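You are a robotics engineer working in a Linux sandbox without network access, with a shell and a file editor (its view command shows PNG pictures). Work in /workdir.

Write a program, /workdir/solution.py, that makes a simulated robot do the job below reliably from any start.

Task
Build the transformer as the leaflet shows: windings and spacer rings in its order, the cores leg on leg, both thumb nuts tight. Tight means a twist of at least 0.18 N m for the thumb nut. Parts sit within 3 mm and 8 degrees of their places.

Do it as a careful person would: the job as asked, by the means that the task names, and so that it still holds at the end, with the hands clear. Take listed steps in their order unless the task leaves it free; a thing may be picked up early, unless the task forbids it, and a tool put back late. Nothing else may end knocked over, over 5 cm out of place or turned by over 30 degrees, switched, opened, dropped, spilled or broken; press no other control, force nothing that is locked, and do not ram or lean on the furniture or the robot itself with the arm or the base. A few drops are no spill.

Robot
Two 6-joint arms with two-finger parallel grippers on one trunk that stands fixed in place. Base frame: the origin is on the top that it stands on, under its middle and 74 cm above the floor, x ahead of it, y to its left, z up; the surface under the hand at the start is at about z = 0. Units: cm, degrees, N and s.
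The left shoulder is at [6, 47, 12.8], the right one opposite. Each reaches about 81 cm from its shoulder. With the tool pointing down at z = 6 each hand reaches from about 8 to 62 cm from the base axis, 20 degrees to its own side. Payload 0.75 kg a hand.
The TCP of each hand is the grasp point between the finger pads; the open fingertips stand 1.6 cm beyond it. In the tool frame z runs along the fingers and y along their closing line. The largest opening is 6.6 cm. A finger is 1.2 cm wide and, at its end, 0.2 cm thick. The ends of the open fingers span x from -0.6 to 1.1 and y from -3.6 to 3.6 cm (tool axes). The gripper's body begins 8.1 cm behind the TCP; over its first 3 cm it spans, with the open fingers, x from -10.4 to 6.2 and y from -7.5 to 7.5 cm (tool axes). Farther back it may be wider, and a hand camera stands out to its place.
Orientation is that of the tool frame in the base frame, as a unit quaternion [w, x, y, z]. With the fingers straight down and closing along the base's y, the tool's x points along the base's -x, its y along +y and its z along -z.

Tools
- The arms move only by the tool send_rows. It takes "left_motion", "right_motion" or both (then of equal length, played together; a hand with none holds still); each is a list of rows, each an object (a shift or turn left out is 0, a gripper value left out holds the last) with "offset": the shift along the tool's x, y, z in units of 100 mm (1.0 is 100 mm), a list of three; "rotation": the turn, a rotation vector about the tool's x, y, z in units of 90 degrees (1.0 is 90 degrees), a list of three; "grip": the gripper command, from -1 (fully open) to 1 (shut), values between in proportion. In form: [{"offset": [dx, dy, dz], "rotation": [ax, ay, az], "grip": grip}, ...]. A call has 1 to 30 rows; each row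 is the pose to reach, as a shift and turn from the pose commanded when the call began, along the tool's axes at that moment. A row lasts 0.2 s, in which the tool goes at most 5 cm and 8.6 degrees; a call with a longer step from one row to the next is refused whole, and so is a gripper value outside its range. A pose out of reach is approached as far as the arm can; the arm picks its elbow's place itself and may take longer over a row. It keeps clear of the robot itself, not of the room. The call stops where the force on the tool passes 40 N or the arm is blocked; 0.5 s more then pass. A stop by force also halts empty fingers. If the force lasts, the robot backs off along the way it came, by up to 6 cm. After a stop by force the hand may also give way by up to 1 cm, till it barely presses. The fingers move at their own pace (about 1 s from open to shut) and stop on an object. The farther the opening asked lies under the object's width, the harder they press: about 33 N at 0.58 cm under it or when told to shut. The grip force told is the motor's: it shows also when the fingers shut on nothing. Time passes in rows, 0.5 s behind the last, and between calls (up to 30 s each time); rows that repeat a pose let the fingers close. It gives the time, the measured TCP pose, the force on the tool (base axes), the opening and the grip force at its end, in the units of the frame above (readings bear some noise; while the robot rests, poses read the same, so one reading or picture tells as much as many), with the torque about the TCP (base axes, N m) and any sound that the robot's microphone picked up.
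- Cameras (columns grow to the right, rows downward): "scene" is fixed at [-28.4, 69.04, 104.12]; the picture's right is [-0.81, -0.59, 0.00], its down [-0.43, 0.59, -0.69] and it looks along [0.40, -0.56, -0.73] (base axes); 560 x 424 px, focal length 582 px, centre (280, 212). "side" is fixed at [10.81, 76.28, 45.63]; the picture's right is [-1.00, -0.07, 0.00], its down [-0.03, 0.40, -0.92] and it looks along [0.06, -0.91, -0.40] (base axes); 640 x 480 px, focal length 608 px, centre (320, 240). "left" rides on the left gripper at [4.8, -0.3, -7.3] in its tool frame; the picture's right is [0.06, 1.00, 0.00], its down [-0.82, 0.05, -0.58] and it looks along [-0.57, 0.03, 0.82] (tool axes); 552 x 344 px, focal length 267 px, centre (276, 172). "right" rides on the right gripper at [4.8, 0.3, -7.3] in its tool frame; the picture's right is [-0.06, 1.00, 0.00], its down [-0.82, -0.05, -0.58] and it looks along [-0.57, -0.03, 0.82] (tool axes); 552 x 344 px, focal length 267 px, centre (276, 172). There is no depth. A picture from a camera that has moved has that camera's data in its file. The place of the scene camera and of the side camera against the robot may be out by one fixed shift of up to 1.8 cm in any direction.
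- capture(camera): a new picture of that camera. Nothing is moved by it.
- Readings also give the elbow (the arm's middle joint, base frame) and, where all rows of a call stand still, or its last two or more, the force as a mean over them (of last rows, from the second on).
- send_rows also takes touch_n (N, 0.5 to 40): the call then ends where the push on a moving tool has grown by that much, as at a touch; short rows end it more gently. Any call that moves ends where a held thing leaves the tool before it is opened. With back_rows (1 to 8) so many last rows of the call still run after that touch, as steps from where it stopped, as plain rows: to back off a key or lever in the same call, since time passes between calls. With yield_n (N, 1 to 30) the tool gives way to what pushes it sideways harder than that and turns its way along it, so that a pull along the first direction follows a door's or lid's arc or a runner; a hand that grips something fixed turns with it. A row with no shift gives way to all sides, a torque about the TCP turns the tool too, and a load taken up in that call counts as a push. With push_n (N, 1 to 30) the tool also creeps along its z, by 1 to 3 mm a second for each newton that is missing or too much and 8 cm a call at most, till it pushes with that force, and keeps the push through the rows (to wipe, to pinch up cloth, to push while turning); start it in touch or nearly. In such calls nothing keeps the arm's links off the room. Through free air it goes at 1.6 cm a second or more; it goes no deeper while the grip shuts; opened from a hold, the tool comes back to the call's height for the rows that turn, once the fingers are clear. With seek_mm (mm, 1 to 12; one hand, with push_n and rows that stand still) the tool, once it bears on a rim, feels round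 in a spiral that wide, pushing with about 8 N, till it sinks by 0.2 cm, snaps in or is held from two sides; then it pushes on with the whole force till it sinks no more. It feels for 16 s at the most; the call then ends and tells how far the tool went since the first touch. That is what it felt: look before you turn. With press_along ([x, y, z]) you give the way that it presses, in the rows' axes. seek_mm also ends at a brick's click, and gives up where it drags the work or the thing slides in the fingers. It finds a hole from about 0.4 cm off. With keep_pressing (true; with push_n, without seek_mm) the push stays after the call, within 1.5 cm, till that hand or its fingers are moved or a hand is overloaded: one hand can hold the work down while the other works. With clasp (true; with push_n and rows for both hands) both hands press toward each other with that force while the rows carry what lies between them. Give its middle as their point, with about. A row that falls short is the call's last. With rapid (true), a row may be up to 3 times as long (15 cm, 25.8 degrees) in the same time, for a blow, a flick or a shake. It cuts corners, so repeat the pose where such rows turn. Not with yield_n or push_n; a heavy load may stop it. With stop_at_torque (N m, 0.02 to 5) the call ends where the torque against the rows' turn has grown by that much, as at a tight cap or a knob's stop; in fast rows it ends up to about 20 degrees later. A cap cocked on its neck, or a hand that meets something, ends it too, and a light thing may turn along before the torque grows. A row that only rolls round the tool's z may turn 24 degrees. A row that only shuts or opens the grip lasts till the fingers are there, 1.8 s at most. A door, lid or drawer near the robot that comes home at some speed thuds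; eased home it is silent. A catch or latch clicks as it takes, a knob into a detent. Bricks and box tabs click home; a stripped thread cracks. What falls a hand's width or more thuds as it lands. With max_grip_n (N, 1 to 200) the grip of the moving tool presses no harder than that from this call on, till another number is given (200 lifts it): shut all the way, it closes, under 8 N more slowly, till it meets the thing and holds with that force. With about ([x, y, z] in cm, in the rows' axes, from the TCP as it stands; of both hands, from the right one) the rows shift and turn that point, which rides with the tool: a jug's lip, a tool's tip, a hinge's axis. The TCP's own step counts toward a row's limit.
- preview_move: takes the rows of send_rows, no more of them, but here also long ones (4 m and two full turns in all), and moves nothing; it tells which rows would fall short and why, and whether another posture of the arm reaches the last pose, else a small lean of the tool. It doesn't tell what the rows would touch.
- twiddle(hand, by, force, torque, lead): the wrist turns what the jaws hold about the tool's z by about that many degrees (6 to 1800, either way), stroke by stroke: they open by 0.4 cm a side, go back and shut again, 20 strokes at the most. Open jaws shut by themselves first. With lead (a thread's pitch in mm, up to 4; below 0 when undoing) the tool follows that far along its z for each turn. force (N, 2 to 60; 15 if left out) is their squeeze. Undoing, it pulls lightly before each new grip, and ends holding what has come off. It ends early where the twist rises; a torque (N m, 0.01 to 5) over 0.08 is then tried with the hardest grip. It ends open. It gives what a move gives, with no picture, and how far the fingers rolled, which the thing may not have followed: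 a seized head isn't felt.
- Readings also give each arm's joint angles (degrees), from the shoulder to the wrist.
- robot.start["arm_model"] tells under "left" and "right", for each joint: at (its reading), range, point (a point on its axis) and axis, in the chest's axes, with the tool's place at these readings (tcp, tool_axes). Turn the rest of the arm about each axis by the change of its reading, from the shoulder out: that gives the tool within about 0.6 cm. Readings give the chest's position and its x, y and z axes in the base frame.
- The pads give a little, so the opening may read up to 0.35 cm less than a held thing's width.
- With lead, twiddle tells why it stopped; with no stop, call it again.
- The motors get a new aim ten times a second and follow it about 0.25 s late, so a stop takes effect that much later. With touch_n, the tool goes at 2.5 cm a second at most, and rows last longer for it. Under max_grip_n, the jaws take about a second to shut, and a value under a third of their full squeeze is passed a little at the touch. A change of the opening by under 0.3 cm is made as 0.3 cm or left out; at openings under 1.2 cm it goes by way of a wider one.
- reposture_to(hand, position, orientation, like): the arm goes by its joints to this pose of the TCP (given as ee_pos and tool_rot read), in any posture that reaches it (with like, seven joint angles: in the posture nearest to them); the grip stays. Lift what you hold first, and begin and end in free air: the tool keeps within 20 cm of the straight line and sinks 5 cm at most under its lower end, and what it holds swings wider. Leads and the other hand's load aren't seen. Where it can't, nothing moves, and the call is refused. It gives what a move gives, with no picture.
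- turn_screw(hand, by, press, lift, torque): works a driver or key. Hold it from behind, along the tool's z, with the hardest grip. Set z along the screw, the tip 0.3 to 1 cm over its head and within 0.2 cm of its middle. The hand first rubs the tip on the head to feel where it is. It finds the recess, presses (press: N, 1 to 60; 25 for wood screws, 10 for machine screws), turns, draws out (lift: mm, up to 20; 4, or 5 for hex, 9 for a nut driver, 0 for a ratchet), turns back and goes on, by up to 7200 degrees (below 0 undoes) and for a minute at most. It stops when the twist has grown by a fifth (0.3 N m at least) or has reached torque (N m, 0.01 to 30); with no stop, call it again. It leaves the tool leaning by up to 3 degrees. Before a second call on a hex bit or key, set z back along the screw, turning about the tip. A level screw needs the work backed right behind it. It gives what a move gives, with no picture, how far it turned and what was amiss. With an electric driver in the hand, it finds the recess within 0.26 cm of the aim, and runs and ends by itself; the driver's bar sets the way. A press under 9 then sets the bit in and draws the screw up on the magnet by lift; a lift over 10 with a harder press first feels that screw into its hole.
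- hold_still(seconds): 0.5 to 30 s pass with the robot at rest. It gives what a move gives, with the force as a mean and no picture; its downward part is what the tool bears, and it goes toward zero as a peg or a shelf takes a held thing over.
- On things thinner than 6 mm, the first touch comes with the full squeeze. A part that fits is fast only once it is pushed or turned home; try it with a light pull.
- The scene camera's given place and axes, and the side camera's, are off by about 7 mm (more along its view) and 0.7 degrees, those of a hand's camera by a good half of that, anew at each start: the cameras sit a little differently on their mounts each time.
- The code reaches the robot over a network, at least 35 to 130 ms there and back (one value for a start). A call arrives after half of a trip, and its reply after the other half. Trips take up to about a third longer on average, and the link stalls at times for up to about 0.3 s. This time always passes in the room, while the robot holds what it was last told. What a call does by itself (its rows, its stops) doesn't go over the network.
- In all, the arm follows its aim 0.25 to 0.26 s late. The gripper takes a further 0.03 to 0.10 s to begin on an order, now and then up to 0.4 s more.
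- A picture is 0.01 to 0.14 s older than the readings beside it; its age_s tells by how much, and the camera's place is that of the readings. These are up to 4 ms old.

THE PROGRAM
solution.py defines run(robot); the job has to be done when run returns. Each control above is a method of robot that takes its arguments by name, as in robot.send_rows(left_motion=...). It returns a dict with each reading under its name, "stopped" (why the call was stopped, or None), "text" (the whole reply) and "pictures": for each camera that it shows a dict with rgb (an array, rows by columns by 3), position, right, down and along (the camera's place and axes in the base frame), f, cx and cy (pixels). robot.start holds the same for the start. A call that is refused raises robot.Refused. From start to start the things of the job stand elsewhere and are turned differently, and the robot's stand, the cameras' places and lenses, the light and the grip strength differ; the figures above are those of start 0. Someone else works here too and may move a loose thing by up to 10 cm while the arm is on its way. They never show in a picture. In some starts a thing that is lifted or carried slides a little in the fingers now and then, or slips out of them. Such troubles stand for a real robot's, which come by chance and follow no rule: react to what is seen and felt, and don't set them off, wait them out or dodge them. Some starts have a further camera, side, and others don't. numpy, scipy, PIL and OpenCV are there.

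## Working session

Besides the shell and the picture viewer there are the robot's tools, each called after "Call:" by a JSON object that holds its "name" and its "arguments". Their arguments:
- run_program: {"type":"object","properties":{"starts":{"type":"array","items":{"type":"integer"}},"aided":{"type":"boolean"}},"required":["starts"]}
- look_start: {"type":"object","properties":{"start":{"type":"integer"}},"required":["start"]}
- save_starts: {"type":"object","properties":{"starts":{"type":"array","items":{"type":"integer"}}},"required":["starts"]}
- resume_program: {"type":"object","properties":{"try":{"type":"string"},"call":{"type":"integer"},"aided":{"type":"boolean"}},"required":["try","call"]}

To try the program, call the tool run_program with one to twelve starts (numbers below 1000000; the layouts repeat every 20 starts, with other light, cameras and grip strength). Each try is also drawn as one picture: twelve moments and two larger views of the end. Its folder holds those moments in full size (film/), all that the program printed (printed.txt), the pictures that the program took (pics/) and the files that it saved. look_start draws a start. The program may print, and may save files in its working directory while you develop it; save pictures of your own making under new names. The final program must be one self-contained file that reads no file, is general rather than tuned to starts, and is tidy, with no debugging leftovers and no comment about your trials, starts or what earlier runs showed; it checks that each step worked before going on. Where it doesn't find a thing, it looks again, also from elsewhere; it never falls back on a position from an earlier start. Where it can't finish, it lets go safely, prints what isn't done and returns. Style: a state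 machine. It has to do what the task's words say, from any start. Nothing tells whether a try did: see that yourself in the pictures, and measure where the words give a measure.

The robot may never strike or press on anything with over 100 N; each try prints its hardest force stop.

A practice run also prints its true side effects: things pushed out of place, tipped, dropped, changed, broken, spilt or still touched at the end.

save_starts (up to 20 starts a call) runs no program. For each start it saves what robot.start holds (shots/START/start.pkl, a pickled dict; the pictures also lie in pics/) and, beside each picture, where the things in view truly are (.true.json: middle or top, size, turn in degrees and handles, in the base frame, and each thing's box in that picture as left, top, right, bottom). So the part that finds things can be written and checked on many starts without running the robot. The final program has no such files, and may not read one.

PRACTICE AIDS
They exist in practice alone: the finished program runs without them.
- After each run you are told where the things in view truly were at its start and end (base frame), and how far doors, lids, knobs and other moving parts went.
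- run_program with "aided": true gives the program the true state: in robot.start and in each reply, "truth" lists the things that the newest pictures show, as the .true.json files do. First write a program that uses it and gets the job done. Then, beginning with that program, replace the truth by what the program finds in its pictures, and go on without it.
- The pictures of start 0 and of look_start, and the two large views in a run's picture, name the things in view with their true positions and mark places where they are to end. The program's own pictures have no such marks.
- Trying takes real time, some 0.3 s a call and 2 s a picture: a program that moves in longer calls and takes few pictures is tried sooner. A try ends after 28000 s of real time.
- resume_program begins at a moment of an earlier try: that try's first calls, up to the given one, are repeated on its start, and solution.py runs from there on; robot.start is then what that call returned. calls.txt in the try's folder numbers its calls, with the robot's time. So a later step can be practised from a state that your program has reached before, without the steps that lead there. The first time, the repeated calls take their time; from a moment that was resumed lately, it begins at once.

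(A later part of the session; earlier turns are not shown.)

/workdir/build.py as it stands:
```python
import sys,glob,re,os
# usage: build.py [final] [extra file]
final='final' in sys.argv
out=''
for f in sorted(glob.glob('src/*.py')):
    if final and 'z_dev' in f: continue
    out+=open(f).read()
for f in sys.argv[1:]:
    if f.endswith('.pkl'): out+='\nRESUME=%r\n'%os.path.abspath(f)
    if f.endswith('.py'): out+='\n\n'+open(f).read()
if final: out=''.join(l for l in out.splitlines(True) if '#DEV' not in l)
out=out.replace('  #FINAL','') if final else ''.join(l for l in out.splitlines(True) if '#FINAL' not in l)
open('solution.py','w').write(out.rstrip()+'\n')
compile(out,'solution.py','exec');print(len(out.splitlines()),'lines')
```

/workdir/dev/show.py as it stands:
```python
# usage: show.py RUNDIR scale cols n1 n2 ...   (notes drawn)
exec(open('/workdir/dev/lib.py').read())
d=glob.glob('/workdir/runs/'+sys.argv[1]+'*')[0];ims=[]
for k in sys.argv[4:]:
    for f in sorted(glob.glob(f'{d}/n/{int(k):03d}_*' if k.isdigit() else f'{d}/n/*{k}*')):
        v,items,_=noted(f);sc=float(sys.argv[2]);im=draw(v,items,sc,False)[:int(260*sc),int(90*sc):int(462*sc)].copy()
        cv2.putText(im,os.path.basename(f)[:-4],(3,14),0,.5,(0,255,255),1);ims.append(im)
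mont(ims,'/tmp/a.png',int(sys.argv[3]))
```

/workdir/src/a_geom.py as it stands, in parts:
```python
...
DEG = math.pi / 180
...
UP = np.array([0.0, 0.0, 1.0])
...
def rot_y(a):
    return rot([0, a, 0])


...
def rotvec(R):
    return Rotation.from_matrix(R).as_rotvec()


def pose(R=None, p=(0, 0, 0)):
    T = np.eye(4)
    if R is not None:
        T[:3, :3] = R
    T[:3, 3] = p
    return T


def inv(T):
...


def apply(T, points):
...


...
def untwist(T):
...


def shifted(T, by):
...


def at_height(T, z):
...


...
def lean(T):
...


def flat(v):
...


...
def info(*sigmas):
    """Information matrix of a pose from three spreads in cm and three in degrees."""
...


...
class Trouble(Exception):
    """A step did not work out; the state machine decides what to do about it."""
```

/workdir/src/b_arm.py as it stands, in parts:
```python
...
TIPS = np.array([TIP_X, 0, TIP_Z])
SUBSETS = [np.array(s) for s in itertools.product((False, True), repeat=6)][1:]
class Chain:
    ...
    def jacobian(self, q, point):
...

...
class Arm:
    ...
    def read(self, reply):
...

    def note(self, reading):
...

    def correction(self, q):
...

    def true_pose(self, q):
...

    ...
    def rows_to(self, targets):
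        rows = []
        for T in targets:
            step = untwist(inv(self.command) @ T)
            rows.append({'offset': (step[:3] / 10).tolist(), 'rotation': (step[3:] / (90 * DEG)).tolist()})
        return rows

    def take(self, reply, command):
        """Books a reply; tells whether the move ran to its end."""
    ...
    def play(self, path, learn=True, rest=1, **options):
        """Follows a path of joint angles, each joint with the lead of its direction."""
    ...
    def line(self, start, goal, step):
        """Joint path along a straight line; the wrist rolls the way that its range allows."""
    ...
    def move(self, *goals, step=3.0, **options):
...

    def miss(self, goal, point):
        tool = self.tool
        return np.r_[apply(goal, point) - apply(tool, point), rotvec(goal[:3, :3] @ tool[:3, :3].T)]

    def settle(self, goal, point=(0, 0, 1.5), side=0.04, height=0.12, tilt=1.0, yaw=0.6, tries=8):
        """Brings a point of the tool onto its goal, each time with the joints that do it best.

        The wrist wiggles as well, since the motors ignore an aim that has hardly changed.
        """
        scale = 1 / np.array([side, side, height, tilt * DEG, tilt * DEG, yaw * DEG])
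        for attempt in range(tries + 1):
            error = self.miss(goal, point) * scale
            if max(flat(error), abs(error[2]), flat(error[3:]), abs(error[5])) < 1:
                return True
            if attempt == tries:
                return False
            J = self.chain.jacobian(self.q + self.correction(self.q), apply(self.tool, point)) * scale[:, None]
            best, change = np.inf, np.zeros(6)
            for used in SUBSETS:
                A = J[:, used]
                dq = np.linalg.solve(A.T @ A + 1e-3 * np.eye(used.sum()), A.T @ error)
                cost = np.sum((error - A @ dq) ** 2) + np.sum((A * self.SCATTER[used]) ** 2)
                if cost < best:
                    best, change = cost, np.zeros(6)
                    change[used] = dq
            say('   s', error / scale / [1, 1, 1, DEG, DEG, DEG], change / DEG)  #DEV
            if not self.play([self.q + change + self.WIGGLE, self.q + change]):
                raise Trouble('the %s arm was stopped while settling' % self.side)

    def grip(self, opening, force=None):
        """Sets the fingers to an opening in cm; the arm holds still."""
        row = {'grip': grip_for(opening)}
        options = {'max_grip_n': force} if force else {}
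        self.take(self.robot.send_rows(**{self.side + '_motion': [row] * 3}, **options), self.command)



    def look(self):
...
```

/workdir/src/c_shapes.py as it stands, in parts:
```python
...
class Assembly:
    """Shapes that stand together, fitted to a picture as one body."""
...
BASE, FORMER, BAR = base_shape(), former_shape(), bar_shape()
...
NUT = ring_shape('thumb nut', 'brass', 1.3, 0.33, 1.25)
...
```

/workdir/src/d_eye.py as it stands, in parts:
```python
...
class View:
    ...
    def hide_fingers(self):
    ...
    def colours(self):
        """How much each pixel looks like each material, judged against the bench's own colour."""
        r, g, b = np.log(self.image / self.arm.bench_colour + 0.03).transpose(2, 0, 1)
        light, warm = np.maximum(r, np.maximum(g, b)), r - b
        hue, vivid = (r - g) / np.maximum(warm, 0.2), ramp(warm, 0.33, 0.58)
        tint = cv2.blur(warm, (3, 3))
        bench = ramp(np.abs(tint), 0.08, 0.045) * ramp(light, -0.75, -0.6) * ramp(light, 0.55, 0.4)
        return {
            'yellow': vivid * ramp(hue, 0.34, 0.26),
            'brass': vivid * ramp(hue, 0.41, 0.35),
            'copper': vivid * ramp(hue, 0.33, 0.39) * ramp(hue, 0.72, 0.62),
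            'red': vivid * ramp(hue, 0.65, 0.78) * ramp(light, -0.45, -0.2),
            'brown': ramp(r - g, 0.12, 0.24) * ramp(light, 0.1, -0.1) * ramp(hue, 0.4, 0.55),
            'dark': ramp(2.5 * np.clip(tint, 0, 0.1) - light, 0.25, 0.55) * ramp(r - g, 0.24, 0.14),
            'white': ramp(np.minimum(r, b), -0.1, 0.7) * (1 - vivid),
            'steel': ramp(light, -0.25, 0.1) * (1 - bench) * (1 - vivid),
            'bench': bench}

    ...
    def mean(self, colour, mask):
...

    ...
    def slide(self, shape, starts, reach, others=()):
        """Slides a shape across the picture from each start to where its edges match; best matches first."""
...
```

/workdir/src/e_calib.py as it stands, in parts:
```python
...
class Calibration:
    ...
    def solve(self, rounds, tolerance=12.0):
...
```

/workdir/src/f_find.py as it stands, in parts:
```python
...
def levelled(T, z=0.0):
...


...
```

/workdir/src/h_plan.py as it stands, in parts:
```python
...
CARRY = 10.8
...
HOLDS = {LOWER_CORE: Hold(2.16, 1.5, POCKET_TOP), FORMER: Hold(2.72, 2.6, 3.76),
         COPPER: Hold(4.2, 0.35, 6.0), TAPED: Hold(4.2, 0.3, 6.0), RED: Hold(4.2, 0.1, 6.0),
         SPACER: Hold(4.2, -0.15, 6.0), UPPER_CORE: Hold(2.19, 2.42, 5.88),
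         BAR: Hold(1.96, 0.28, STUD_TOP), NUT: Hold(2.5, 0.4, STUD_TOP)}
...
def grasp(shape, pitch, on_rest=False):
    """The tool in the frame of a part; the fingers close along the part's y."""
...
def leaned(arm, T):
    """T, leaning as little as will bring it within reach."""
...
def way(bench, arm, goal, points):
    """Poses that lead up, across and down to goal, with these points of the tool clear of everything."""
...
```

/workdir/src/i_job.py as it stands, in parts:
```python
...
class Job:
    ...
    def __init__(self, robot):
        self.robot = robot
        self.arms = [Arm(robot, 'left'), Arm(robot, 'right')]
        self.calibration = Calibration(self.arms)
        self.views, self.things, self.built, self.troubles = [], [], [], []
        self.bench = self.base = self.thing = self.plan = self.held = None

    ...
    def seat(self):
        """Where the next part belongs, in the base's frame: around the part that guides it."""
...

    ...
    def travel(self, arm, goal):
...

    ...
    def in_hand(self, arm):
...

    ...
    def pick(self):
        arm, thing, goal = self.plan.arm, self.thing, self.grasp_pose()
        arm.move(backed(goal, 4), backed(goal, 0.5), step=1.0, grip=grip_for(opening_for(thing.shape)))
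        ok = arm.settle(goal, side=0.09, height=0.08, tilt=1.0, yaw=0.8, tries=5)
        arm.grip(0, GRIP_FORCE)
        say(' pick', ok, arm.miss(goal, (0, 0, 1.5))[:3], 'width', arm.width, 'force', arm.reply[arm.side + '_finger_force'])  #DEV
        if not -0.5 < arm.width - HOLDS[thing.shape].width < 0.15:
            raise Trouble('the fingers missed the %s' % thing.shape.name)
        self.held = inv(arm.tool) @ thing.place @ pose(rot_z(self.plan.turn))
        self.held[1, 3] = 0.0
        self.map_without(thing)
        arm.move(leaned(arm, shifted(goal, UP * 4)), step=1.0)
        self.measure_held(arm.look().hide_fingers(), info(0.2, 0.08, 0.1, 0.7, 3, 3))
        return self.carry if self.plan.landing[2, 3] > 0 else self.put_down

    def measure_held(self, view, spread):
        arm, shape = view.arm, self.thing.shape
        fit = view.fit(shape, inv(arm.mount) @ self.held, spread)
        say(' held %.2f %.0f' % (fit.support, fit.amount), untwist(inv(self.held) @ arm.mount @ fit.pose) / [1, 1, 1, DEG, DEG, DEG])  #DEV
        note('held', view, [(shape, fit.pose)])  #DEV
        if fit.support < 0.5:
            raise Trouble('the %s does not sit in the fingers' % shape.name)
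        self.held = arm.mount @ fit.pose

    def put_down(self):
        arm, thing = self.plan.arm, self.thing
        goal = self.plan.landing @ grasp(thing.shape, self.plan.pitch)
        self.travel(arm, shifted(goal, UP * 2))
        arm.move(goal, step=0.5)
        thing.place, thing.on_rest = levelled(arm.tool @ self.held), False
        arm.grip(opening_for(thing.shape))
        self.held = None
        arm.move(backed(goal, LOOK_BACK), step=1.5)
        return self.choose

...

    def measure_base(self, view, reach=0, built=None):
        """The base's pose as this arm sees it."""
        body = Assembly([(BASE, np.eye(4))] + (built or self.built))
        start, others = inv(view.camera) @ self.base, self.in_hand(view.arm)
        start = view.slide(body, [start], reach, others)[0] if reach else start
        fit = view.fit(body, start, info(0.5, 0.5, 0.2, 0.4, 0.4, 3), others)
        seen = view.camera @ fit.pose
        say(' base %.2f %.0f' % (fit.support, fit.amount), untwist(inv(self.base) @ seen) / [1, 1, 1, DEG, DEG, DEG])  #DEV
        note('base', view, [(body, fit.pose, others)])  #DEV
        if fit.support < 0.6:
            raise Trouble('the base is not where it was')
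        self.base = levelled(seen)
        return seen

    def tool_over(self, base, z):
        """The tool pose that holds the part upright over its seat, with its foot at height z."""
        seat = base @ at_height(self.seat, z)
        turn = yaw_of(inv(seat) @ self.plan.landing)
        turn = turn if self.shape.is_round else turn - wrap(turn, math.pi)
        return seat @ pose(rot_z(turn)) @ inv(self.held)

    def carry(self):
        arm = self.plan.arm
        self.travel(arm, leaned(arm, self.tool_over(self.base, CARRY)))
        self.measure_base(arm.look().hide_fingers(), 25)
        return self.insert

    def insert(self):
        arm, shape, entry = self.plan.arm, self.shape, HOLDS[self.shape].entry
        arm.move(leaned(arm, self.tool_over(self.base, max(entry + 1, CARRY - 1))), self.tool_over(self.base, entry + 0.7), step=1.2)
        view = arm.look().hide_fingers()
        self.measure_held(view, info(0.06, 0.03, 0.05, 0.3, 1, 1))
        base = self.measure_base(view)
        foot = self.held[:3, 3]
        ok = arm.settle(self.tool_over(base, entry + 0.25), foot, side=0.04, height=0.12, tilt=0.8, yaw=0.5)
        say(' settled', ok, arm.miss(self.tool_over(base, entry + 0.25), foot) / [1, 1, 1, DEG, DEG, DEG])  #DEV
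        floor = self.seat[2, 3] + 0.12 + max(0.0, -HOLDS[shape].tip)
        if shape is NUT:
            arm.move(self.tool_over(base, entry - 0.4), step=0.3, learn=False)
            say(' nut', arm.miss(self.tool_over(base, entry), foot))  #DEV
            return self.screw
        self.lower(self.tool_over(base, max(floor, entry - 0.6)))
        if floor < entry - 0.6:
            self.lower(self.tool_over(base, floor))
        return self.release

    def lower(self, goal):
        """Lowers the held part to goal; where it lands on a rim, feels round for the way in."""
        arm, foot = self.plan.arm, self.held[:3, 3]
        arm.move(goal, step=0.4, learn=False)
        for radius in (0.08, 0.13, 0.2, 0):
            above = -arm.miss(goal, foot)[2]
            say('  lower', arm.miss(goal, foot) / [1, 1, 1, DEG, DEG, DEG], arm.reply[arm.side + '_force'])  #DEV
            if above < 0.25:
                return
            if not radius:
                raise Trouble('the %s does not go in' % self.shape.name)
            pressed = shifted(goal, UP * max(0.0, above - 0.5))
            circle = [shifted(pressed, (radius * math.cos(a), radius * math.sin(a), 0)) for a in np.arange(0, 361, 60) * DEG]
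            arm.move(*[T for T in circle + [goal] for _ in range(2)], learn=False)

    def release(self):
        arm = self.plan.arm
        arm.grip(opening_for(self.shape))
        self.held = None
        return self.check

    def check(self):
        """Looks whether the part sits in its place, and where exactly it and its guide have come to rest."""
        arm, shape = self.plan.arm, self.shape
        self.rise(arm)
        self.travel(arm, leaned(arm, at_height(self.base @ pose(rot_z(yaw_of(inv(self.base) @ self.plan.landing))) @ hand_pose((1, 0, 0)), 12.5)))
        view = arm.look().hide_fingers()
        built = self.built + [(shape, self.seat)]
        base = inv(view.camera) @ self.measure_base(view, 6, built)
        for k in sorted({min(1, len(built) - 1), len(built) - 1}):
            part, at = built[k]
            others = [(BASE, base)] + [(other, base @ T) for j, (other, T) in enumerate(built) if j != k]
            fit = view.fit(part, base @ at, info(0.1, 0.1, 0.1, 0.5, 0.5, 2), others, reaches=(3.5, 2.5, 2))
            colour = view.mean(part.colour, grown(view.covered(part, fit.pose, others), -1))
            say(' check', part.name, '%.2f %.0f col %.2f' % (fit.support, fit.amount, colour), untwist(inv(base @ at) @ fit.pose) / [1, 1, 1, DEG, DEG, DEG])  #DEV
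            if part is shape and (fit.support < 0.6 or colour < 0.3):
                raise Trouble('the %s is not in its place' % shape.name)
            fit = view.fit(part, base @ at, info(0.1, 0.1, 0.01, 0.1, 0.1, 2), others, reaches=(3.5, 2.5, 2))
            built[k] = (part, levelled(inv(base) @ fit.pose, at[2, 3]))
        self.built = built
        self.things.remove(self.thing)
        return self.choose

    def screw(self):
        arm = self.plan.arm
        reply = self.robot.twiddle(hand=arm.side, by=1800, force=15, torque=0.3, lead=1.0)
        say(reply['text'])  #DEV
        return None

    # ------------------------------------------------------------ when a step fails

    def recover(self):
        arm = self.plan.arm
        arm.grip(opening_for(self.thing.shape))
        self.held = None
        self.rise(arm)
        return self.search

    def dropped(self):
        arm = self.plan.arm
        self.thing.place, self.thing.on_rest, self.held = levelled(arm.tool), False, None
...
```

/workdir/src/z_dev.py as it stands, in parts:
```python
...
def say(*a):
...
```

View /workdir/start0/pics/000_scene.png

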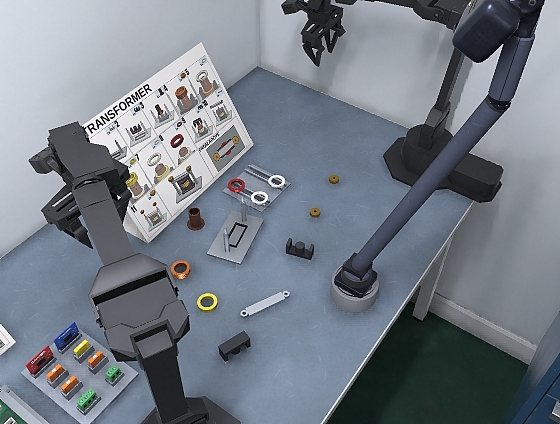

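```bash
cd /workdir; cp -r src src_bak3; python3 - <<'E'
import re
s=open('src/b_arm.py').read() if 'def settle' in open('src/b_arm.py').read() else None
a=s.index('    def miss(self'); b=s.index('    def grip(self')
s=s[:a]+'''    def miss(self, goal, point, q=None):
        tool = self.true_pose(self.q if q is None else q)
        return np.r_[apply(goal, point) - apply(tool, point), rotvec(goal[:3, :3] @ tool[:3, :3].T)]

    def swung(self, point, z):
        """The joint angles at which the shoulder alone has brought a point of the tool to height z."""
        q = self.q.copy()
        for _ in range(3):
            at = apply(self.true_pose(q), point)
            q[1] += (z - at[2]) / self.chain.jacobian(q, at)[2, 1]
        return q

    def settle(self, goal, point, side, height, tilt, yaw, tries, swing=False):
        """Brings a point of the tool onto its goal, each time with the joints that do it best.

        With swing, the shoulder stays: the others are set so that it alone can go the rest of the way.
        The wrist wiggles as well, since the motors ignore an aim that has hardly changed.
        """
        scale = 1 / np.array([side, side, height, tilt * DEG, tilt * DEG, yaw * DEG])
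        moving = np.array([1, not swing, 1, 1, 1, 1])
        for attempt in range(tries + 1):
            q = self.swung(point, apply(goal, point)[2]) if swing else self.q
            error = self.miss(goal, point, q) * scale
            if max(flat(error), abs(error[2]), flat(error[3:]), abs(error[5])) < 1 + (attempt / tries) ** 2:
                return True
            if attempt == tries:
                return False
            J = self.chain.jacobian(q + self.correction(q), apply(self.true_pose(q), point)) * scale[:, None]
            best, change = np.inf, np.zeros(6)
            for used in SUBSETS:
                A = J[:, used]
                dq = np.linalg.solve(A.T @ A + 1e-3 * np.eye(used.sum()), A.T @ error)
                cost = np.sum((error - A @ dq) ** 2) + np.sum((A * (moving * self.SCATTER)[used]) ** 2)
                if cost < best and moving[used].any():
                    best, change = cost, np.zeros(6)
                    change[used] = dq * moving[used]
            say('   s', error / scale / [1, 1, 1, DEG, DEG, DEG], change / DEG)  #DEV
            if not self.play([self.q + change + self.WIGGLE, self.q + change]):
                raise Trouble('the %s arm was stopped while settling' % self.side)

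    def dip(self, point, z):
        """Lowers a point of the tool to height z with the shoulder alone."""
        q = self.swung(point, z)
        return self.play([self.q + (q - self.q) * share for share in (0.3, 0.55, 0.8, 1)], learn=False)

'''+s[b:]
s=s.replace('self.command)\n\n\n\n    def look','self.command)\n\n    def look')
open('src/b_arm.py','w').write(s)

s=open('src/d_eye.py').read()
s=s.replace("""            'bench': bench}""","""            'plain': 1 - vivid,
            'bench': bench}""")
open('src/d_eye.py','w').write(s)

s=open('src/i_job.py').read()
s=s.replace("ok = arm.settle(goal, side=0.09, height=0.08, tilt=1.0, yaw=0.8, tries=5)","ok = arm.settle(goal, TIPS, side=0.09, height=0.08, tilt=1.0, yaw=0.8, tries=6)")
s=s.replace("self.measure_held(arm.look().hide_fingers(), info(0.2, 0.08, 0.1, 0.7, 3, 3))","self.measure_held(arm.look().hide_fingers())\n        self.misses = 0")
a=s.index('    def measure_held'); b=s.index('    def put_down')
s=s[:a]+'''    def measure_held(self, view):
        """Finds how the part sits in the fingers; it may have slid, or swung about their closing line."""
        arm, shape = view.arm, self.thing.shape
        spread = info(0.2, 0.05, 0.15, 0.8, 3, 2)
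        fit = view.fit(shape, inv(arm.mount) @ self.held, spread)
        if fit.support < 0.9:
            starts = [inv(arm.mount) @ pose(p=TIPS) @ pose(rot_y(a * DEG)) @ pose(p=-TIPS) @ self.held
                      for a in (0, -8, 8, -16, 16, -25, 25)]
            fits = [view.fit(shape, T, info(0.3, 0.1, 0.3, 3, 6, 3)) for T in view.slide(shape, starts, 14)[:4]]
            fit = max([fit] + fits, key=lambda f: f.support - 0.03 * (f is not fit))
        say(' held %.2f %.0f' % (fit.support, fit.amount), untwist(inv(self.held) @ arm.mount @ fit.pose) / [1, 1, 1, DEG, DEG, DEG])  #DEV
        note('held', view, [(shape, fit.pose)])  #DEV
        if fit.support < 0.5:
            raise Trouble('the %s does not sit in the fingers' % shape.name)
        self.held = arm.mount @ fit.pose

'''+s[b:]
a=s.index('    def measure_base'); b=s.index('    def tool_over')
s=s[:a]+'''    def measure_base(self, view, reach, built=None):
        """The base's pose as this arm sees it."""
        body, others = Assembly([(BASE, np.eye(4))] + (built or self.built)), self.in_hand(view.arm)
        starts = view.slide(body, [inv(view.camera) @ shifted(self.base, UP * z) for z in (0, -0.3, 0.3)], reach, others)
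        fit = max([view.fit(body, T, info(0.5, 0.5, 0.3, 0.4, 0.4, 3), others, (5, 3, 2.5, 2)) for T in starts],
                  key=lambda f: f.support)
        seen = view.camera @ fit.pose
        say(' base %.2f %.0f' % (fit.support, fit.amount), untwist(inv(self.base) @ seen) / [1, 1, 1, DEG, DEG, DEG])  #DEV
        note('base', view, [(body, fit.pose, others)])  #DEV
        if fit.support < 0.6:
            raise Trouble('the base is not where it was')
        self.base = levelled(seen)
        return seen

'''+s[b:]
a=s.index('    def carry'); b=s.index('    def release')
s=s[:a]+'''    def carry(self):
        arm = self.plan.arm
        self.travel(arm, leaned(arm, self.tool_over(self.base, CARRY)))
        view = arm.look().hide_fingers()
        self.measure_held(view)
        self.seen_base = self.measure_base(view, 25)
        arm.move(leaned(arm, self.tool_over(self.base, CARRY - 0.8)), step=1.2)
        return self.aim

    def aim(self):
        """Hovers over the way in, with the part and the base in one picture, and lines the part up."""
        arm, entry = self.plan.arm, HOLDS[self.shape].entry
        arm.move(self.tool_over(self.seen_base, entry + 0.6), step=0.8)
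        view = arm.look().hide_fingers()
        self.measure_held(view)
        self.seen_base = self.measure_base(view, 8)
        around = 2.4 * self.misses
        dither = 0.035 * math.sqrt(self.misses) * np.array([math.cos(around), math.sin(around), 0])
        goal = shifted(self.tool_over(self.seen_base, entry), dither)
        ok = arm.settle(goal, self.held[:3, 3], side=0.03, height=0.1, tilt=0.8, yaw=0.4, tries=12, swing=True)
        say(' settled', ok, arm.miss(goal, self.held[:3, 3], arm.swung(self.held[:3, 3], entry + self.seen_base[2, 3])) / [1, 1, 1, DEG, DEG, DEG], 'hover', arm.miss(goal, self.held[:3, 3])[2])  #DEV
        return self.enter

    def enter(self):
        """Dips the part a little into its way, and looks whether it went in or met a rim."""
        arm, entry, q0 = self.plan.arm, HOLDS[self.shape].entry, self.plan.arm.q
        level = apply(self.tool_over(self.seen_base, entry), self.held[:3, 3])[2]
        for depth in (0.3, 0.45):
            arm.dip(self.held[:3, 3], level - depth)
            if (arm.tool @ self.held)[2, 3] < level - 0.22:
                break
        say(' dipped', depth, (arm.q - q0) / DEG, untwist(inv(self.tool_over(self.seen_base, entry) @ self.held) @ arm.tool @ self.held) / [1, 1, 1, DEG, DEG, DEG], arm.reply[arm.side + '_force'])  #DEV
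        view = arm.look().hide_fingers()
        self.measure_held(view)
        self.seen_base = self.measure_base(view, 8)
        off = inv(self.tool_over(self.seen_base, entry) @ self.held) @ arm.tool @ self.held
        say(' entered', untwist(off) / [1, 1, 1, DEG, DEG, DEG])  #DEV
        if off[2, 3] < -0.17 and lean(off) < 5 * DEG:
            return self.screw if self.shape is NUT else self.lower
        self.misses += 1
        if self.misses > 8:
            raise Trouble('the %s does not go in' % self.shape.name)
        arm.move(shifted(arm.tool, UP * 1.3), step=0.5)
        return self.aim

    def lower(self):
        arm, foot = self.plan.arm, self.held[:3, 3]
        goal = self.tool_over(self.seen_base, self.seat[2, 3] + 0.12 + max(0.0, -HOLDS[self.shape].tip))
        if arm.miss(goal, foot)[2] < -0.15:
            arm.move(goal, step=0.4, learn=False)
        say('  lower', arm.miss(goal, foot) / [1, 1, 1, DEG, DEG, DEG], arm.reply[arm.side + '_force'])  #DEV
        return self.release

'''+s[b:]
s=s.replace("colour = view.mean(part.colour, grown","colour = view.mean('plain' if part.colour in ('white', 'steel') else part.colour, grown")
a=s.index('    def screw'); b=s.index('    # ------------------------------------------------------------ when a step')
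s=s[:a]+'''    def screw(self):
        arm = self.plan.arm
        for k in range(4):
            reply = self.robot.twiddle(hand=arm.side, by=1080, force=15, torque=0.3, lead=1.0)
            say(reply['text'])  #DEV
            arm.read(reply)
            self.held = None
            view = arm.look().hide_fingers()
            built = self.built + [(NUT, at_height(self.seat, (inv(self.seen_base) @ arm.tool @ inv(grasp(NUT, 0)))[2, 3]))]
            self.seen_base = self.measure_base(view, 15, built)
            base = inv(view.camera) @ self.seen_base
            fit = view.fit(NUT, view.slide(NUT, [base @ built[-1][1]], 12)[0], info(0.1, 0.1, 0.5, 2, 2, 2))
            say(' nut %.2f' % fit.support, untwist(inv(base @ self.seat) @ fit.pose) / [1, 1, 1, DEG, DEG, DEG], (inv(self.seen_base @ self.seat) @ arm.tool)[:3, 3])  #DEV
            note('nut', view, [(NUT, fit.pose)])  #DEV
        return None

'''+s[b:]
s=s.replace("self.bench = self.base = self.thing = self.plan = self.held = None","self.bench = self.base = self.seen_base = self.thing = self.plan = self.held = None\n        self.misses = 0")
open('src/i_job.py','w').write(s)
E
grep -n "TIP_X, TIP_Z" src/*.py; python3 build.py
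```

```text
src/b_arm.py:5:TIP_X, TIP_Z = 0.35, 1.65
1734 lines
```

Call:
{"name": "run_program", "arguments": {"starts": [4,5,16,18]}}

```text
start 4: the program ran to its end; ended at 640 s after 401 calls; force stops 0; side effects: none; picture: runs/024_start4/film.png
truly, at the start (base frame, cm): 
truly, at the end (base frame, cm): transformer base middle [15.6, 3.6, 4.4], turned 21.0 degrees; ferrite core middle [15.6, 3.6, 2.4], turned -159.0 degrees; ferrite core middle [15.6, 3.6, 5.5], turned 22.0 degrees; coil former middle [15.6, 3.5, 3.9], turned -81.0 degrees; copper winding middle [15.6, 3.6, 2.6], turned 97.0 degrees; spacer ring middle [15.6, 3.6, 4.9], turned -53.0 degrees; taped winding middle [15.6, 3.6, 4.2], turned 8.0 degrees; spacer ring middle [15.6, 3.6, 3.4], turned -69.0 degrees; red winding middle [15.6, 3.5, 5.5], turned 113.0 degrees; clamp bar middle [15.6, 3.5, 7.5], turned -159.0 degrees; thumb nut middle [10.9, 1.8, 9.2], turned 93.0 degrees; thumb nut middle [20.5, -6.5, 0.7], turned 21.0 degrees; yellow fuse middle [29.9, 44.0, 2.6], turned -90.0 degrees; control card middle [34.3, 44.0, 3.2], turned -90.0 degrees; orange fuse middle [25.9, 44.0, 2.6], turned -90.0 degrees; ribbed parts rest middle [32.6, -6.3, 0.7], turned -90.0 degrees

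start 5: the program ran to its end; ended at 873 s after 447 calls; force stops 0; side effects: none; picture: runs/024_start5/film.png
truly, at the start (base frame, cm): 
truly, at the end (base frame, cm): transformer base middle [34.6, -9.6, 4.4], turned -128.0 degrees; ferrite core middle [34.6, -9.6, 2.4], turned 52.0 degrees; ferrite core middle [34.7, -9.6, 5.5], turned -127.0 degrees; coil former middle [34.6, -9.6, 3.9], turned -17.0 degrees; copper winding middle [34.7, -9.5, 2.6], turned 13.0 degrees; spacer ring middle [34.7, -9.6, 4.9], turned -38.0 degrees; taped winding middle [34.7, -9.6, 4.2], turned 26.0 degrees; spacer ring middle [34.7, -9.7, 3.4], turned -38.0 degrees; red winding middle [34.7, -9.6, 5.5], turned -36.0 degrees; clamp bar middle [34.7, -9.5, 7.5], turned -128.0 degrees; thumb nut middle [31.6, -13.5, 8.6], turned -58.0 degrees; thumb nut middle [14.6, -36.3, 0.7], turned 176.0 degrees; ribbed parts rest middle [36.4, -30.7, 0.7], turned -64.0 degrees; transformer leaflet middle [57.2, -14.5, 13.3], turned -87.0 degrees; driver card middle [39.3, 35.4, 3.2], turned -90.0 degrees; kitting block middle [32.8, 32.2, 1.4], turned -90.0 degrees
Not done: the base is not where it was

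start 16: the program ran to its end; ended at 769 s after 371 calls; force stops 0; side effects: none; picture: runs/024_start16/film.png
truly, at the start (base frame, cm): 
truly, at the end (base frame, cm): transformer base middle [32.0, -6.7, 4.4], turned 8.0 degrees; ferrite core middle [32.0, -6.7, 2.4], turned 8.0 degrees; ferrite core middle [32.1, -6.7, 5.5], turned -171.0 degrees; coil former middle [32.1, -6.7, 3.9], turned 116.0 degrees; copper winding middle [32.0, -6.7, 2.6], turned -109.0 degrees; spacer ring middle [32.1, -6.7, 4.9], turned -81.0 degrees; taped winding middle [32.0, -6.7, 4.2], turned 102.0 degrees; spacer ring middle [32.1, -6.7, 3.4], turned -80.0 degrees; red winding middle [32.1, -6.7, 5.5], turned 100.0 degrees; clamp bar middle [32.0, -6.8, 7.5], turned -172.0 degrees; thumb nut middle [27.0, -7.5, 8.6], turned -144.0 degrees; thumb nut middle [9.7, -5.3, 0.7], turned 134.0 degrees; ribbed parts rest middle [37.1, -23.2, 0.7], turned -70.0 degrees; orange fuse middle [34.9, 40.4, 2.6], turned -90.0 degrees; orange fuse middle [30.9, 40.4, 2.6], turned -90.0 degrees; yellow fuse middle [34.9, 34.0, 2.6], turned -90.0 degrees

start 18: the program ran to its end; ended at 963 s after 430 calls; force stops 0; side effects: tr nut is still touched; picture: runs/024_start18/film.png
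truly, at the start (base frame, cm): 
truly, at the end (base frame, cm): transformer base middle [31.8, -1.3, 4.4], turned 2.0 degrees; ferrite core middle [31.7, -1.3, 2.4], turned 2.0 degrees; ferrite core middle [31.7, -1.3, 5.5], turned 3.0 degrees; coil former middle [31.7, -1.3, 3.9], turned 67.0 degrees; copper winding middle [31.7, -1.4, 2.6], turned 100.0 degrees; spacer ring middle [31.7, -1.2, 4.9], turned -89.0 degrees; taped winding middle [31.8, -1.3, 4.2], turned 0.0 degrees; spacer ring middle [31.7, -1.3, 3.4], turned -88.0 degrees; red winding middle [31.7, -1.3, 5.5], turned -108.0 degrees; clamp bar middle [31.8, -1.4, 7.5], turned -178.0 degrees; thumb nut middle [26.8, -1.5, 8.9], turned 36.0 degrees; thumb nut middle [5.8, -8.0, 0.7], turned -75.0 degrees; ribbed parts rest middle [35.5, -15.4, 0.7], turned -87.0 degrees; yellow fuse middle [34.9, 44.0, 2.6], turned -90.0 degrees; orange fuse middle [30.9, 44.0, 2.6], turned -90.0 degrees; control card middle [39.3, 44.0, 3.2], turned -90.0 degrees
Not done: the base is not where it was
```

```bash
cd /workdir; for s in 4 5 16 18; do echo "== $s"; grep -E "PLAN|settled|entered|TROUBLE" runs/024_start$s/log.txt | cut -c1-100 | awk '/PLAN/{printf "\n%s", $0; next} /entered/{printf " |E %s",$0; next} /TROUBLE/{printf " %s",$0}' | sed 's/  */ /g; s/entered//g' ; done
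```

```text
== 4

PLAN lower core left cost 1.2 pitch 0 [15.86 4.02 0.8 ] |E  [-0.08 -0.01 -0.21 -0.89 -0.05 -0.5 ]
PLAN coil former left cost 0.1 pitch 0 [15.82 4. 1.6 ] |E  [ 0.03 -0.04 -0.35 -0.8 -0.81 -0.11]
PLAN copper winding left cost 0.1 pitch 0 [15.87 3.99 1.77] |E  [ 0.02 0. -0.3 -0.72 1.32 0.29]
PLAN spacer ring right cost 0.1 pitch 0 [15.87 3.99 3.17] |E  [ 0. -0.02 -0.33 -0.17 -0.28 0.08]
PLAN taped winding left cost 0.1 pitch 0 [15.87 3.9 3.57] |E  [-0.07 -0.09 -0.28 -0.62 -0.23 -0.47]
PLAN spacer ring right cost 0.3 pitch 0 [15.85 4. 4.67] |E  [-0.01 -0.08 -0.36 -0.59 -1.33 0.09]
PLAN red winding right cost 0.2 pitch 0 [15.85 3.89 5.07] |E  [ 0.07 0.01 -0.33 -1.73 -0.7 -0.06]
PLAN upper core left cost 1.5 pitch 20 [15.86 3.91 3.88] |E  [ 0.02 -0.07 -0.39 0.57 -0.94 0.19]
PLAN clamp bar right cost 0.1 pitch 0 [15.8 3.92 7.08] |E  [-0.16 -0.03 0.02 0.02 1.74 0.05] |E  [-0.17 0.02 -0.12 -0.33 1.24 -0.05] |E  [-0.12 -0.03 -0.09 -0.48 -0.85 0.03] |E  [-0.06 0.01 -0.45 -0.42 -0.33 0.41]
PLAN thumb nut right cost 0.1 pitch 0 [11.2 2.1 7.98] |E  [ 0.01 -0.02 -0.27 -0.16 0.9 -0.18]== 5

PLAN lower core left cost 2.5 pitch 10 [27. 0. 0.]
PLAN lower core right cost 0.0 pitch 0 [ 35.6 -10.38 0.8 ] |E  [ 0.08 -0.06 -0.09 0.27 0.68 0.04] |E  [ 0.04 0.02 -0.16 0.16 0.26 0.26] |E  [-0.03 0. -0.16 0.33 0.74 0.2 ] |E  [ 0.05 0. -0.17 0.08 0.02 -0.05]
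PLAN coil former right cost 0.0 pitch 0 [ 35.57 -10.41 1.6 ] |E  [ 0.24 -0.11 0.13 -0.31 -0.57 0.12] |E  [ 0.02 0. -0.25 0.21 0.72 0.11]
PLAN copper winding right cost 0.0 pitch 0 [ 35.57 -10.42 1.77] |E  [-0.09 0.03 -0.45 0.37 2.27 -0.11]
PLAN spacer ring right cost 0.0 pitch 0 [ 35.56 -10.43 3.17] |E  [-0.01 0.02 -0.26 0.3 1.26 -0.01]
PLAN taped winding left cost 2.0 pitch 0 [21. 0. 0.] TROUBLE the left arm was stopped on its way
PLAN taped winding left cost 2.0 pitch 0 [21. 0. 0.]
PLAN taped winding right cost 0.0 pitch 0 [ 35.53 -10.42 3.57] |E  [-0.09 0.01 -0.32 0.35 2.52 0.03]
PLAN spacer ring right cost 0.0 pitch 0 [ 35.55 -10.39 4.67] |E  [ 0.04 0.02 -0.61 -0.19 0.58 0.3 ]
PLAN red winding right cost 0.4 pitch -10 [ 35.56 -10.36 5.07] |E  [-0.03 0.04 -0.3 0.27 1.96 0.16]
PLAN upper core right cost 0.4 pitch -10 [ 35.53 -10.4 3.88] |E  [ 0.64 -0.07 0.24 -0.11 2.08 0.2 ] |E  [-0.02 -0.02 -0.35 0.14 0.31 -0.11]
PLAN clamp bar right cost 0.0 pitch 0 [ 35.58 -10.36 7.08] |E  [-0.11 0.04 -0.45 0.55 -0.06 -0.03]
PLAN thumb nut right cost 0.0 pitch 0 [ 33.32 -14.82 7.98] |E  [ 0.09 0.02 -0.37 0.02 -0.46 0.06] TROUBLE the base is not where it was== 16

PLAN lower core right cost 0.1 pitch 0 [32.13 -6.24 0.8 ] TROUBLE the lower core is not where it was
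PLAN lower core right cost 0.1 pitch 0 [32.13 -6.24 0.8 ] |E  [-0.11 -0.02 -0.27 -0.35 1.41 -0.13]
PLAN coil former right cost 0.0 pitch 0 [32.14 -6.23 1.6 ] |E  [-0.04 -0.08 -0.42 -0.37 0.33 -0.03]
PLAN copper winding left cost 1.3 pitch 10 [32.17 -6.26 1.77] |E  [ 0.04 -0.01 -0.6 -0.38 0.06 -0.3 ]
PLAN spacer ring right cost 0.1 pitch 0 [32.2 -6.38 3.17] |E  [-0.03 -0.08 -0.5 -1.22 -1.37 0.11]
PLAN taped winding left cost 1.3 pitch 10 [32.2 -6.29 3.57] |E  [-0.04 -0.02 -0.6 -0.75 0.61 0.06]
PLAN spacer ring right cost 0.1 pitch 0 [32.2 -6.35 4.67] |E  [ 0.02 -0.03 -0.33 -0.35 1.47 -0.26]
PLAN red winding right cost 0.2 pitch 0 [32.21 -6.29 5.07] |E  [-0.04 -0.05 -0.22 -0.93 1.57 0.24]
PLAN upper core right cost 0.4 pitch -10 [32.16 -6.28 3.88] |E  [ 0.04 0.02 -0.23 -0.59 1.03 0.17]
PLAN clamp bar right cost 0.1 pitch 0 [32.19 -6.23 7.08] |E  [-0.18 -0.17 -0.21 1.59 -1.55 -0.36]
PLAN thumb nut right cost 0.0 pitch 0 [27.2 -6.78 7.98] |E  [ 0.07 -0. -0.4 0.24 -1.97 0.23]== 18

PLAN lower core left cost 1.5 pitch 20 [33.01 -0.93 0.8 ] |E  [ 0.07 -0.04 -0.33 -0.55 -0.73 0.23]
PLAN coil former left cost 0.0 pitch 0 [32.87 -0.78 1.6 ] |E  [ 0.08 -0.14 0.39 0.08 -0.31 -0.09] |E  [-0.02 -0. 0.32 0.31 0.09 -0.09] |E  [-0.01 0.11 -0.34 0.22 0.09 0.01]
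PLAN copper winding left cost 0.0 pitch 0 [32.82 -0.91 1.77] TROUBLE the left arm was stopped on its way
PLAN copper winding left cost 0.0 pitch 0 [32.82 -0.91 1.77] |E  [-0.02 -0.05 -0.27 0.68 0.21 -0.07]
PLAN spacer ring right cost 0.1 pitch 0 [32.81 -0.85 3.17] |E  [ 0.04 -0.03 -0.34 -0.66 -0.81 0.26]
PLAN taped winding left cost 0.6 pitch 10 [32.92 -1.01 3.57] |E  [-0.17 0.34 0.08 0.59 0.55 -0.03] |E  [-0.01 -0.02 -0.2 0.58 -1.28 0.14]
PLAN spacer ring right cost 0.5 pitch -10 [32.87 -0.84 4.67] |E  [ 0.02 0.08 0.03 0.28 0.1 -0.21] |E  [-0.08 -0.13 -0.23 -0.98 -0.17 -0.13]
PLAN red winding right cost 0.8 pitch -10 [32.95 -1. 5.07] |E  [ 0.08 0.01 -0.28 -0.16 0.25 0.14]
PLAN upper core left cost 0.1 pitch 0 [32.93 -1.05 3.88] |E  [-0.04 0.16 -0.39 -0.04 0.13 -0.13]
PLAN clamp bar right cost 0.1 pitch 0 [32.81 -0.8 7.08] |E  [ 0.02 -0.07 -0.44 0.57 1.35 -0.18]
PLAN thumb nut right cost 0.0 pitch 0 [27.95 -0.77 7.98] |E  [ 0.1 -0.04 -0.36 0.43 -1.89 -0.07] TROUBLE the base is not where it was
```

```bash
cd /workdir; sed -n '/\] screw/,$p' runs/024_start16/log.txt | cut -c1-420 | grep -vE "^right_|^left_(elbow|joint)|^chest" | head -60
```

```text
[363] screw
clock: 644.3
left_ee_pos: [34.17, 40.28, 25.77]
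left_tool_rot: [0.024, 0.036, 0.999, 0.008]
left_force: [1.0, -0.2, -1.8]
left_mean force: [0.48, -0.36, -1.56]
left_ft_torque: [-0.01, -0.1, -0.01]
left_width: 6.38
left_finger_force: 0.1
fingers rolled: 870.0
strokes: 6
 base 0.76 377 [-0.05  0.05  0.07  0.32  0.11 -0.32]
 nut 0.87 [ 0.   -0.04  0.31  0.63 -0.66 -0.03] [0.03 0.12 2.79]
clock: 708.2
left_ee_pos: [34.13, 40.28, 25.77]
left_tool_rot: [0.024, 0.036, 0.999, 0.008]
left_force: [0.5, -0.3, -1.7]
left_mean force: [0.74, -0.26, -1.31]
left_ft_torque: [-0.06, -0.08, -0.01]
left_width: 6.38
left_finger_force: 0.2
fingers rolled: 900.0
strokes: 6
 base 0.77 380 [-0.03 -0.    0.07  0.27  0.06  0.04]
 nut 0.77 [-0.   -0.03  0.11  1.13 -0.13 -0.01] [0.03 0.05 2.77]
clock: 766.3
left_ee_pos: [34.13, 40.29, 25.78]
left_tool_rot: [0.024, 0.036, 0.999, 0.008]
left_force: [0.1, 0.0, -1.3]
left_mean force: [0.58, -0.34, -1.48]
left_ft_torque: [-0.04, -0.08, -0.02]
left_width: 6.38
left_finger_force: 0.0
fingers rolled: 493.0
strokes: 4
stopped: the grip shut on nothing
 base 0.88 115 [-0.22 -0.28  0.05 -0.27  0.14  2.17]
 nut 0.70 [-0.05 -0.02  0.34  0.3  -1.27 -0.  ] [-0.02  1.16  3.07]
clock: 768.6
left_ee_pos: [34.13, 40.29, 25.78]
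left_tool_rot: [0.024, 0.036, 0.999, 0.008]
left_force: [0.5, -0.6, -0.7]
left_mean force: [0.67, -0.34, -1.19]
left_ft_torque: [-0.02, -0.12, -0.03]
left_width: 6.38
left_finger_force: 0.1
fingers rolled: 0.0
strokes: 0
stopped: the jaws are shut, and hold nothing
 base 0.89 111 [ 0.03  0.01  0.13 -0.1  -1.33  0.11]
 nut 0.73 [ 0.1   0.02  0.56 -0.5  -0.48 -0.  ] [0.24 1.19 3.1 ]
```

```bash
cd /workdir
for s in 4 5 18; do echo "== $s"; sed -n '/\] screw/,$p' runs/024_start$s/log.txt | cut -c1-220 | grep -vE "^left_|^right_(elbow|joint|tool|ee|force)|^chest|^clock" ; done; echo == 16;  sed -n '/\] screw/,$p' runs/024_start16/log.txt | grep -E "^right_(joint|ft|mean|width|ee)"; export OMP_NUM_THREADS=1; python3 dev/show.py 024_start16 1.2 3 nut
```

```text
== 4
[393] screw
right_mean force: [-0.23, -1.11, -0.58]
right_ft_torque: [0.1, -0.02, 0.0]
right_width: 0.0
right_finger_force: 4.9
fingers rolled: 90.0
strokes: 2
stopped: the grip shut on nothing
 base 0.81 307 [ 0.05  0.   -0.13  0.19 -0.53  0.32]
 nut 0.94 [-0.01  0.04  1.19  3.04  0.3   0.  ] [ 0.29 -0.05  3.66]
right_mean force: [0.05, -1.14, -0.37]
right_ft_torque: [0.07, 0.0, 0.0]
right_width: 0.0
right_finger_force: 4.6
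fingers rolled: 0.0
strokes: 0
stopped: the jaws are shut, and hold nothing
 base 0.81 309 [ 0.   -0.   -0.12  0.16 -0.51 -0.03]
 nut 0.94 [ 0.   -0.    1.25  2.79  0.17 -0.  ] [ 0.29 -0.05  3.66]
right_mean force: [-0.11, -0.97, -0.32]
right_ft_torque: [0.04, -0.01, 0.01]
right_width: 0.0
right_finger_force: 5.0
fingers rolled: 0.0
strokes: 0
stopped: the jaws are shut, and hold nothing
 base 0.80 309 [-0.   -0.   -0.12  0.17 -0.51  0.02]
 nut 0.84 [-0.01  0.22  1.62 -0.18  0.01  0.  ] [ 0.29 -0.05  3.65]
right_mean force: [-0.2, -1.34, -0.42]
right_ft_torque: [0.12, -0.04, -0.03]
right_width: 0.0
right_finger_force: 4.8
fingers rolled: 0.0
strokes: 0
stopped: the jaws are shut, and hold nothing
 base 0.80 309 [-0.    0.   -0.12  0.17 -0.51 -0.02]
 nut 0.94 [-0.    0.02  1.23  3.03  0.16 -0.  ] [ 0.29 -0.05  3.65]
== 5
[439] screw
right_mean force: [0.75, 0.72, 0.42]
right_ft_torque: [0.02, -0.01, -0.01]
right_width: 5.94
right_finger_force: 0.1
fingers rolled: 870.0
strokes: 6
 base 0.82 168 [-0.01 -0.03 -0.01  0.05  0.28 -0.75]
 nut 0.89 [-0.04  0.02  0.42  0.75 -2.29  0.  ] [0.02 0.05 2.59]
right_mean force: [0.45, 0.33, 0.03]
right_ft_torque: [0.05, 0.01, 0.0]
right_width: 3.86
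right_finger_force: 0.0
fingers rolled: 900.0
strokes: 6
 base 0.85 162 [-0.04 -0.03  0.02 -0.02 -0.24 -0.22]
 nut 0.78 [-0.01 -0.    0.11 -0.04 -1.32  0.  ] [ 0.06 -0.05  2.49]
right_mean force: [-1.01, -0.43, -0.48]
right_ft_torque: [0.03, -0.06, -0.02]
right_width: 5.89
right_finger_force: 0.1
fingers rolled: 457.0
strokes: 6
stopped: the twist at the wrist rose to the torque asked for
 base 0.86 329 [-0.17  0.29  0.01  0.18  0.26 -1.91]
 nut 0.81 [ 0.    0.   -0.14 -0.08 -0.5  -0.01] [ 0.35 -0.04  2.46]
right_mean force: [0.52, 0.59, 0.57]
right_ft_torque: [-0.05, 0.06, 0.0]
right_width: 0.0
right_finger_force: 20.3
fingers rolled: 77.0
strokes: 2
stopped: the grip shut on nothing
 base 0.48 157 [-0.25  0.76  0.22  0.23 -0.7   0.06]
TROUBLE the base is not where it was
== 18
[422] screw
right_mean force: [-0.2, -0.67, 0.33]
right_ft_torque: [-0.02, 0.02, -0.01]
right_width: 6.55
right_finger_force: 0.0
fingers rolled: 213.0
strokes: 4
 base 0.82 394 [-0.22  0.08 -0.01 -0.2  -0.08 -0.53]
 nut 0.80 [ 0.02  0.1   0.73  2.14 -1.65 -0.01] [0.05 0.29 2.98]
right_mean force: [2.19, 3.63, 1.08]
right_ft_torque: [0.0, -0.01, -0.03]
right_width: 6.6
right_finger_force: 0.0
fingers rolled: 366.0
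strokes: 5
 base 0.76 387 [-0.05  0.05 -0.    0.32  0.22 -0.66]
 nut 0.65 [-0.05 -0.34  0.11 -1.29  0.21 -0.  ] [-0.23  0.3   1.79]
right_mean force: [-0.78, -1.96, -1.64]
right_ft_torque: [-0.08, 0.06, 0.0]
right_width: 6.57
right_finger_force: 0.0
fingers rolled: 169.0
strokes: 5
 base 0.84 268 [-0.29  0.53  0.02 -0.21  0.03 -4.05]
 nut 0.74 [ 0.05 -0.17  0.28 -0.13 -0.16 -0.  ] [ 0.43 -0.14  2.67]
right_mean force: [0.17, 1.13, 0.47]
right_ft_torque: [0.07, 0.03, 0.01]
right_width: 0.0
right_finger_force: 17.6
fingers rolled: 192.0
strokes: 4
stopped: the grip shut on nothing
 base 0.53 298 [-0.16 -0.5  -0.32  0.38 -0.37  0.31]
TROUBLE the base is not where it was
== 16
right_ee_pos: [27.57, -6.75, 10.8]
right_mean force: [-0.74, -1.1, -0.4]
right_ft_torque: [0.09, -0.04, 0.02]
right_width: 5.96
right_joint angles: [63.6, 24.2, 0.0, 79.4, -4.0, 80.0, 145.8]
right_ee_pos: [27.54, -6.82, 10.76]
right_mean force: [-0.1, -0.04, -0.63]
right_ft_torque: [0.07, -0.03, 0.01]
right_width: 3.86
right_joint angles: [63.5, 24.3, 0.0, 79.4, -4.0, 80.2, 143.7]
right_ee_pos: [27.15, -6.12, 11.02]
right_mean force: [0.89, 1.67, 1.02]
right_ft_torque: [-0.11, 0.03, 0.0]
right_width: 0.0
right_joint angles: [63.9, 24.8, 0.0, 77.9, -2.9, 80.9, 47.1]
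right_ee_pos: [27.15, -6.12, 11.02]
right_mean force: [0.67, 1.85, 1.13]
right_ft_torque: [-0.06, 0.02, 0.04]
right_width: 0.0
right_joint angles: [63.9, 24.8, 0.0, 77.9, -2.9, 80.9, 47.1]
```

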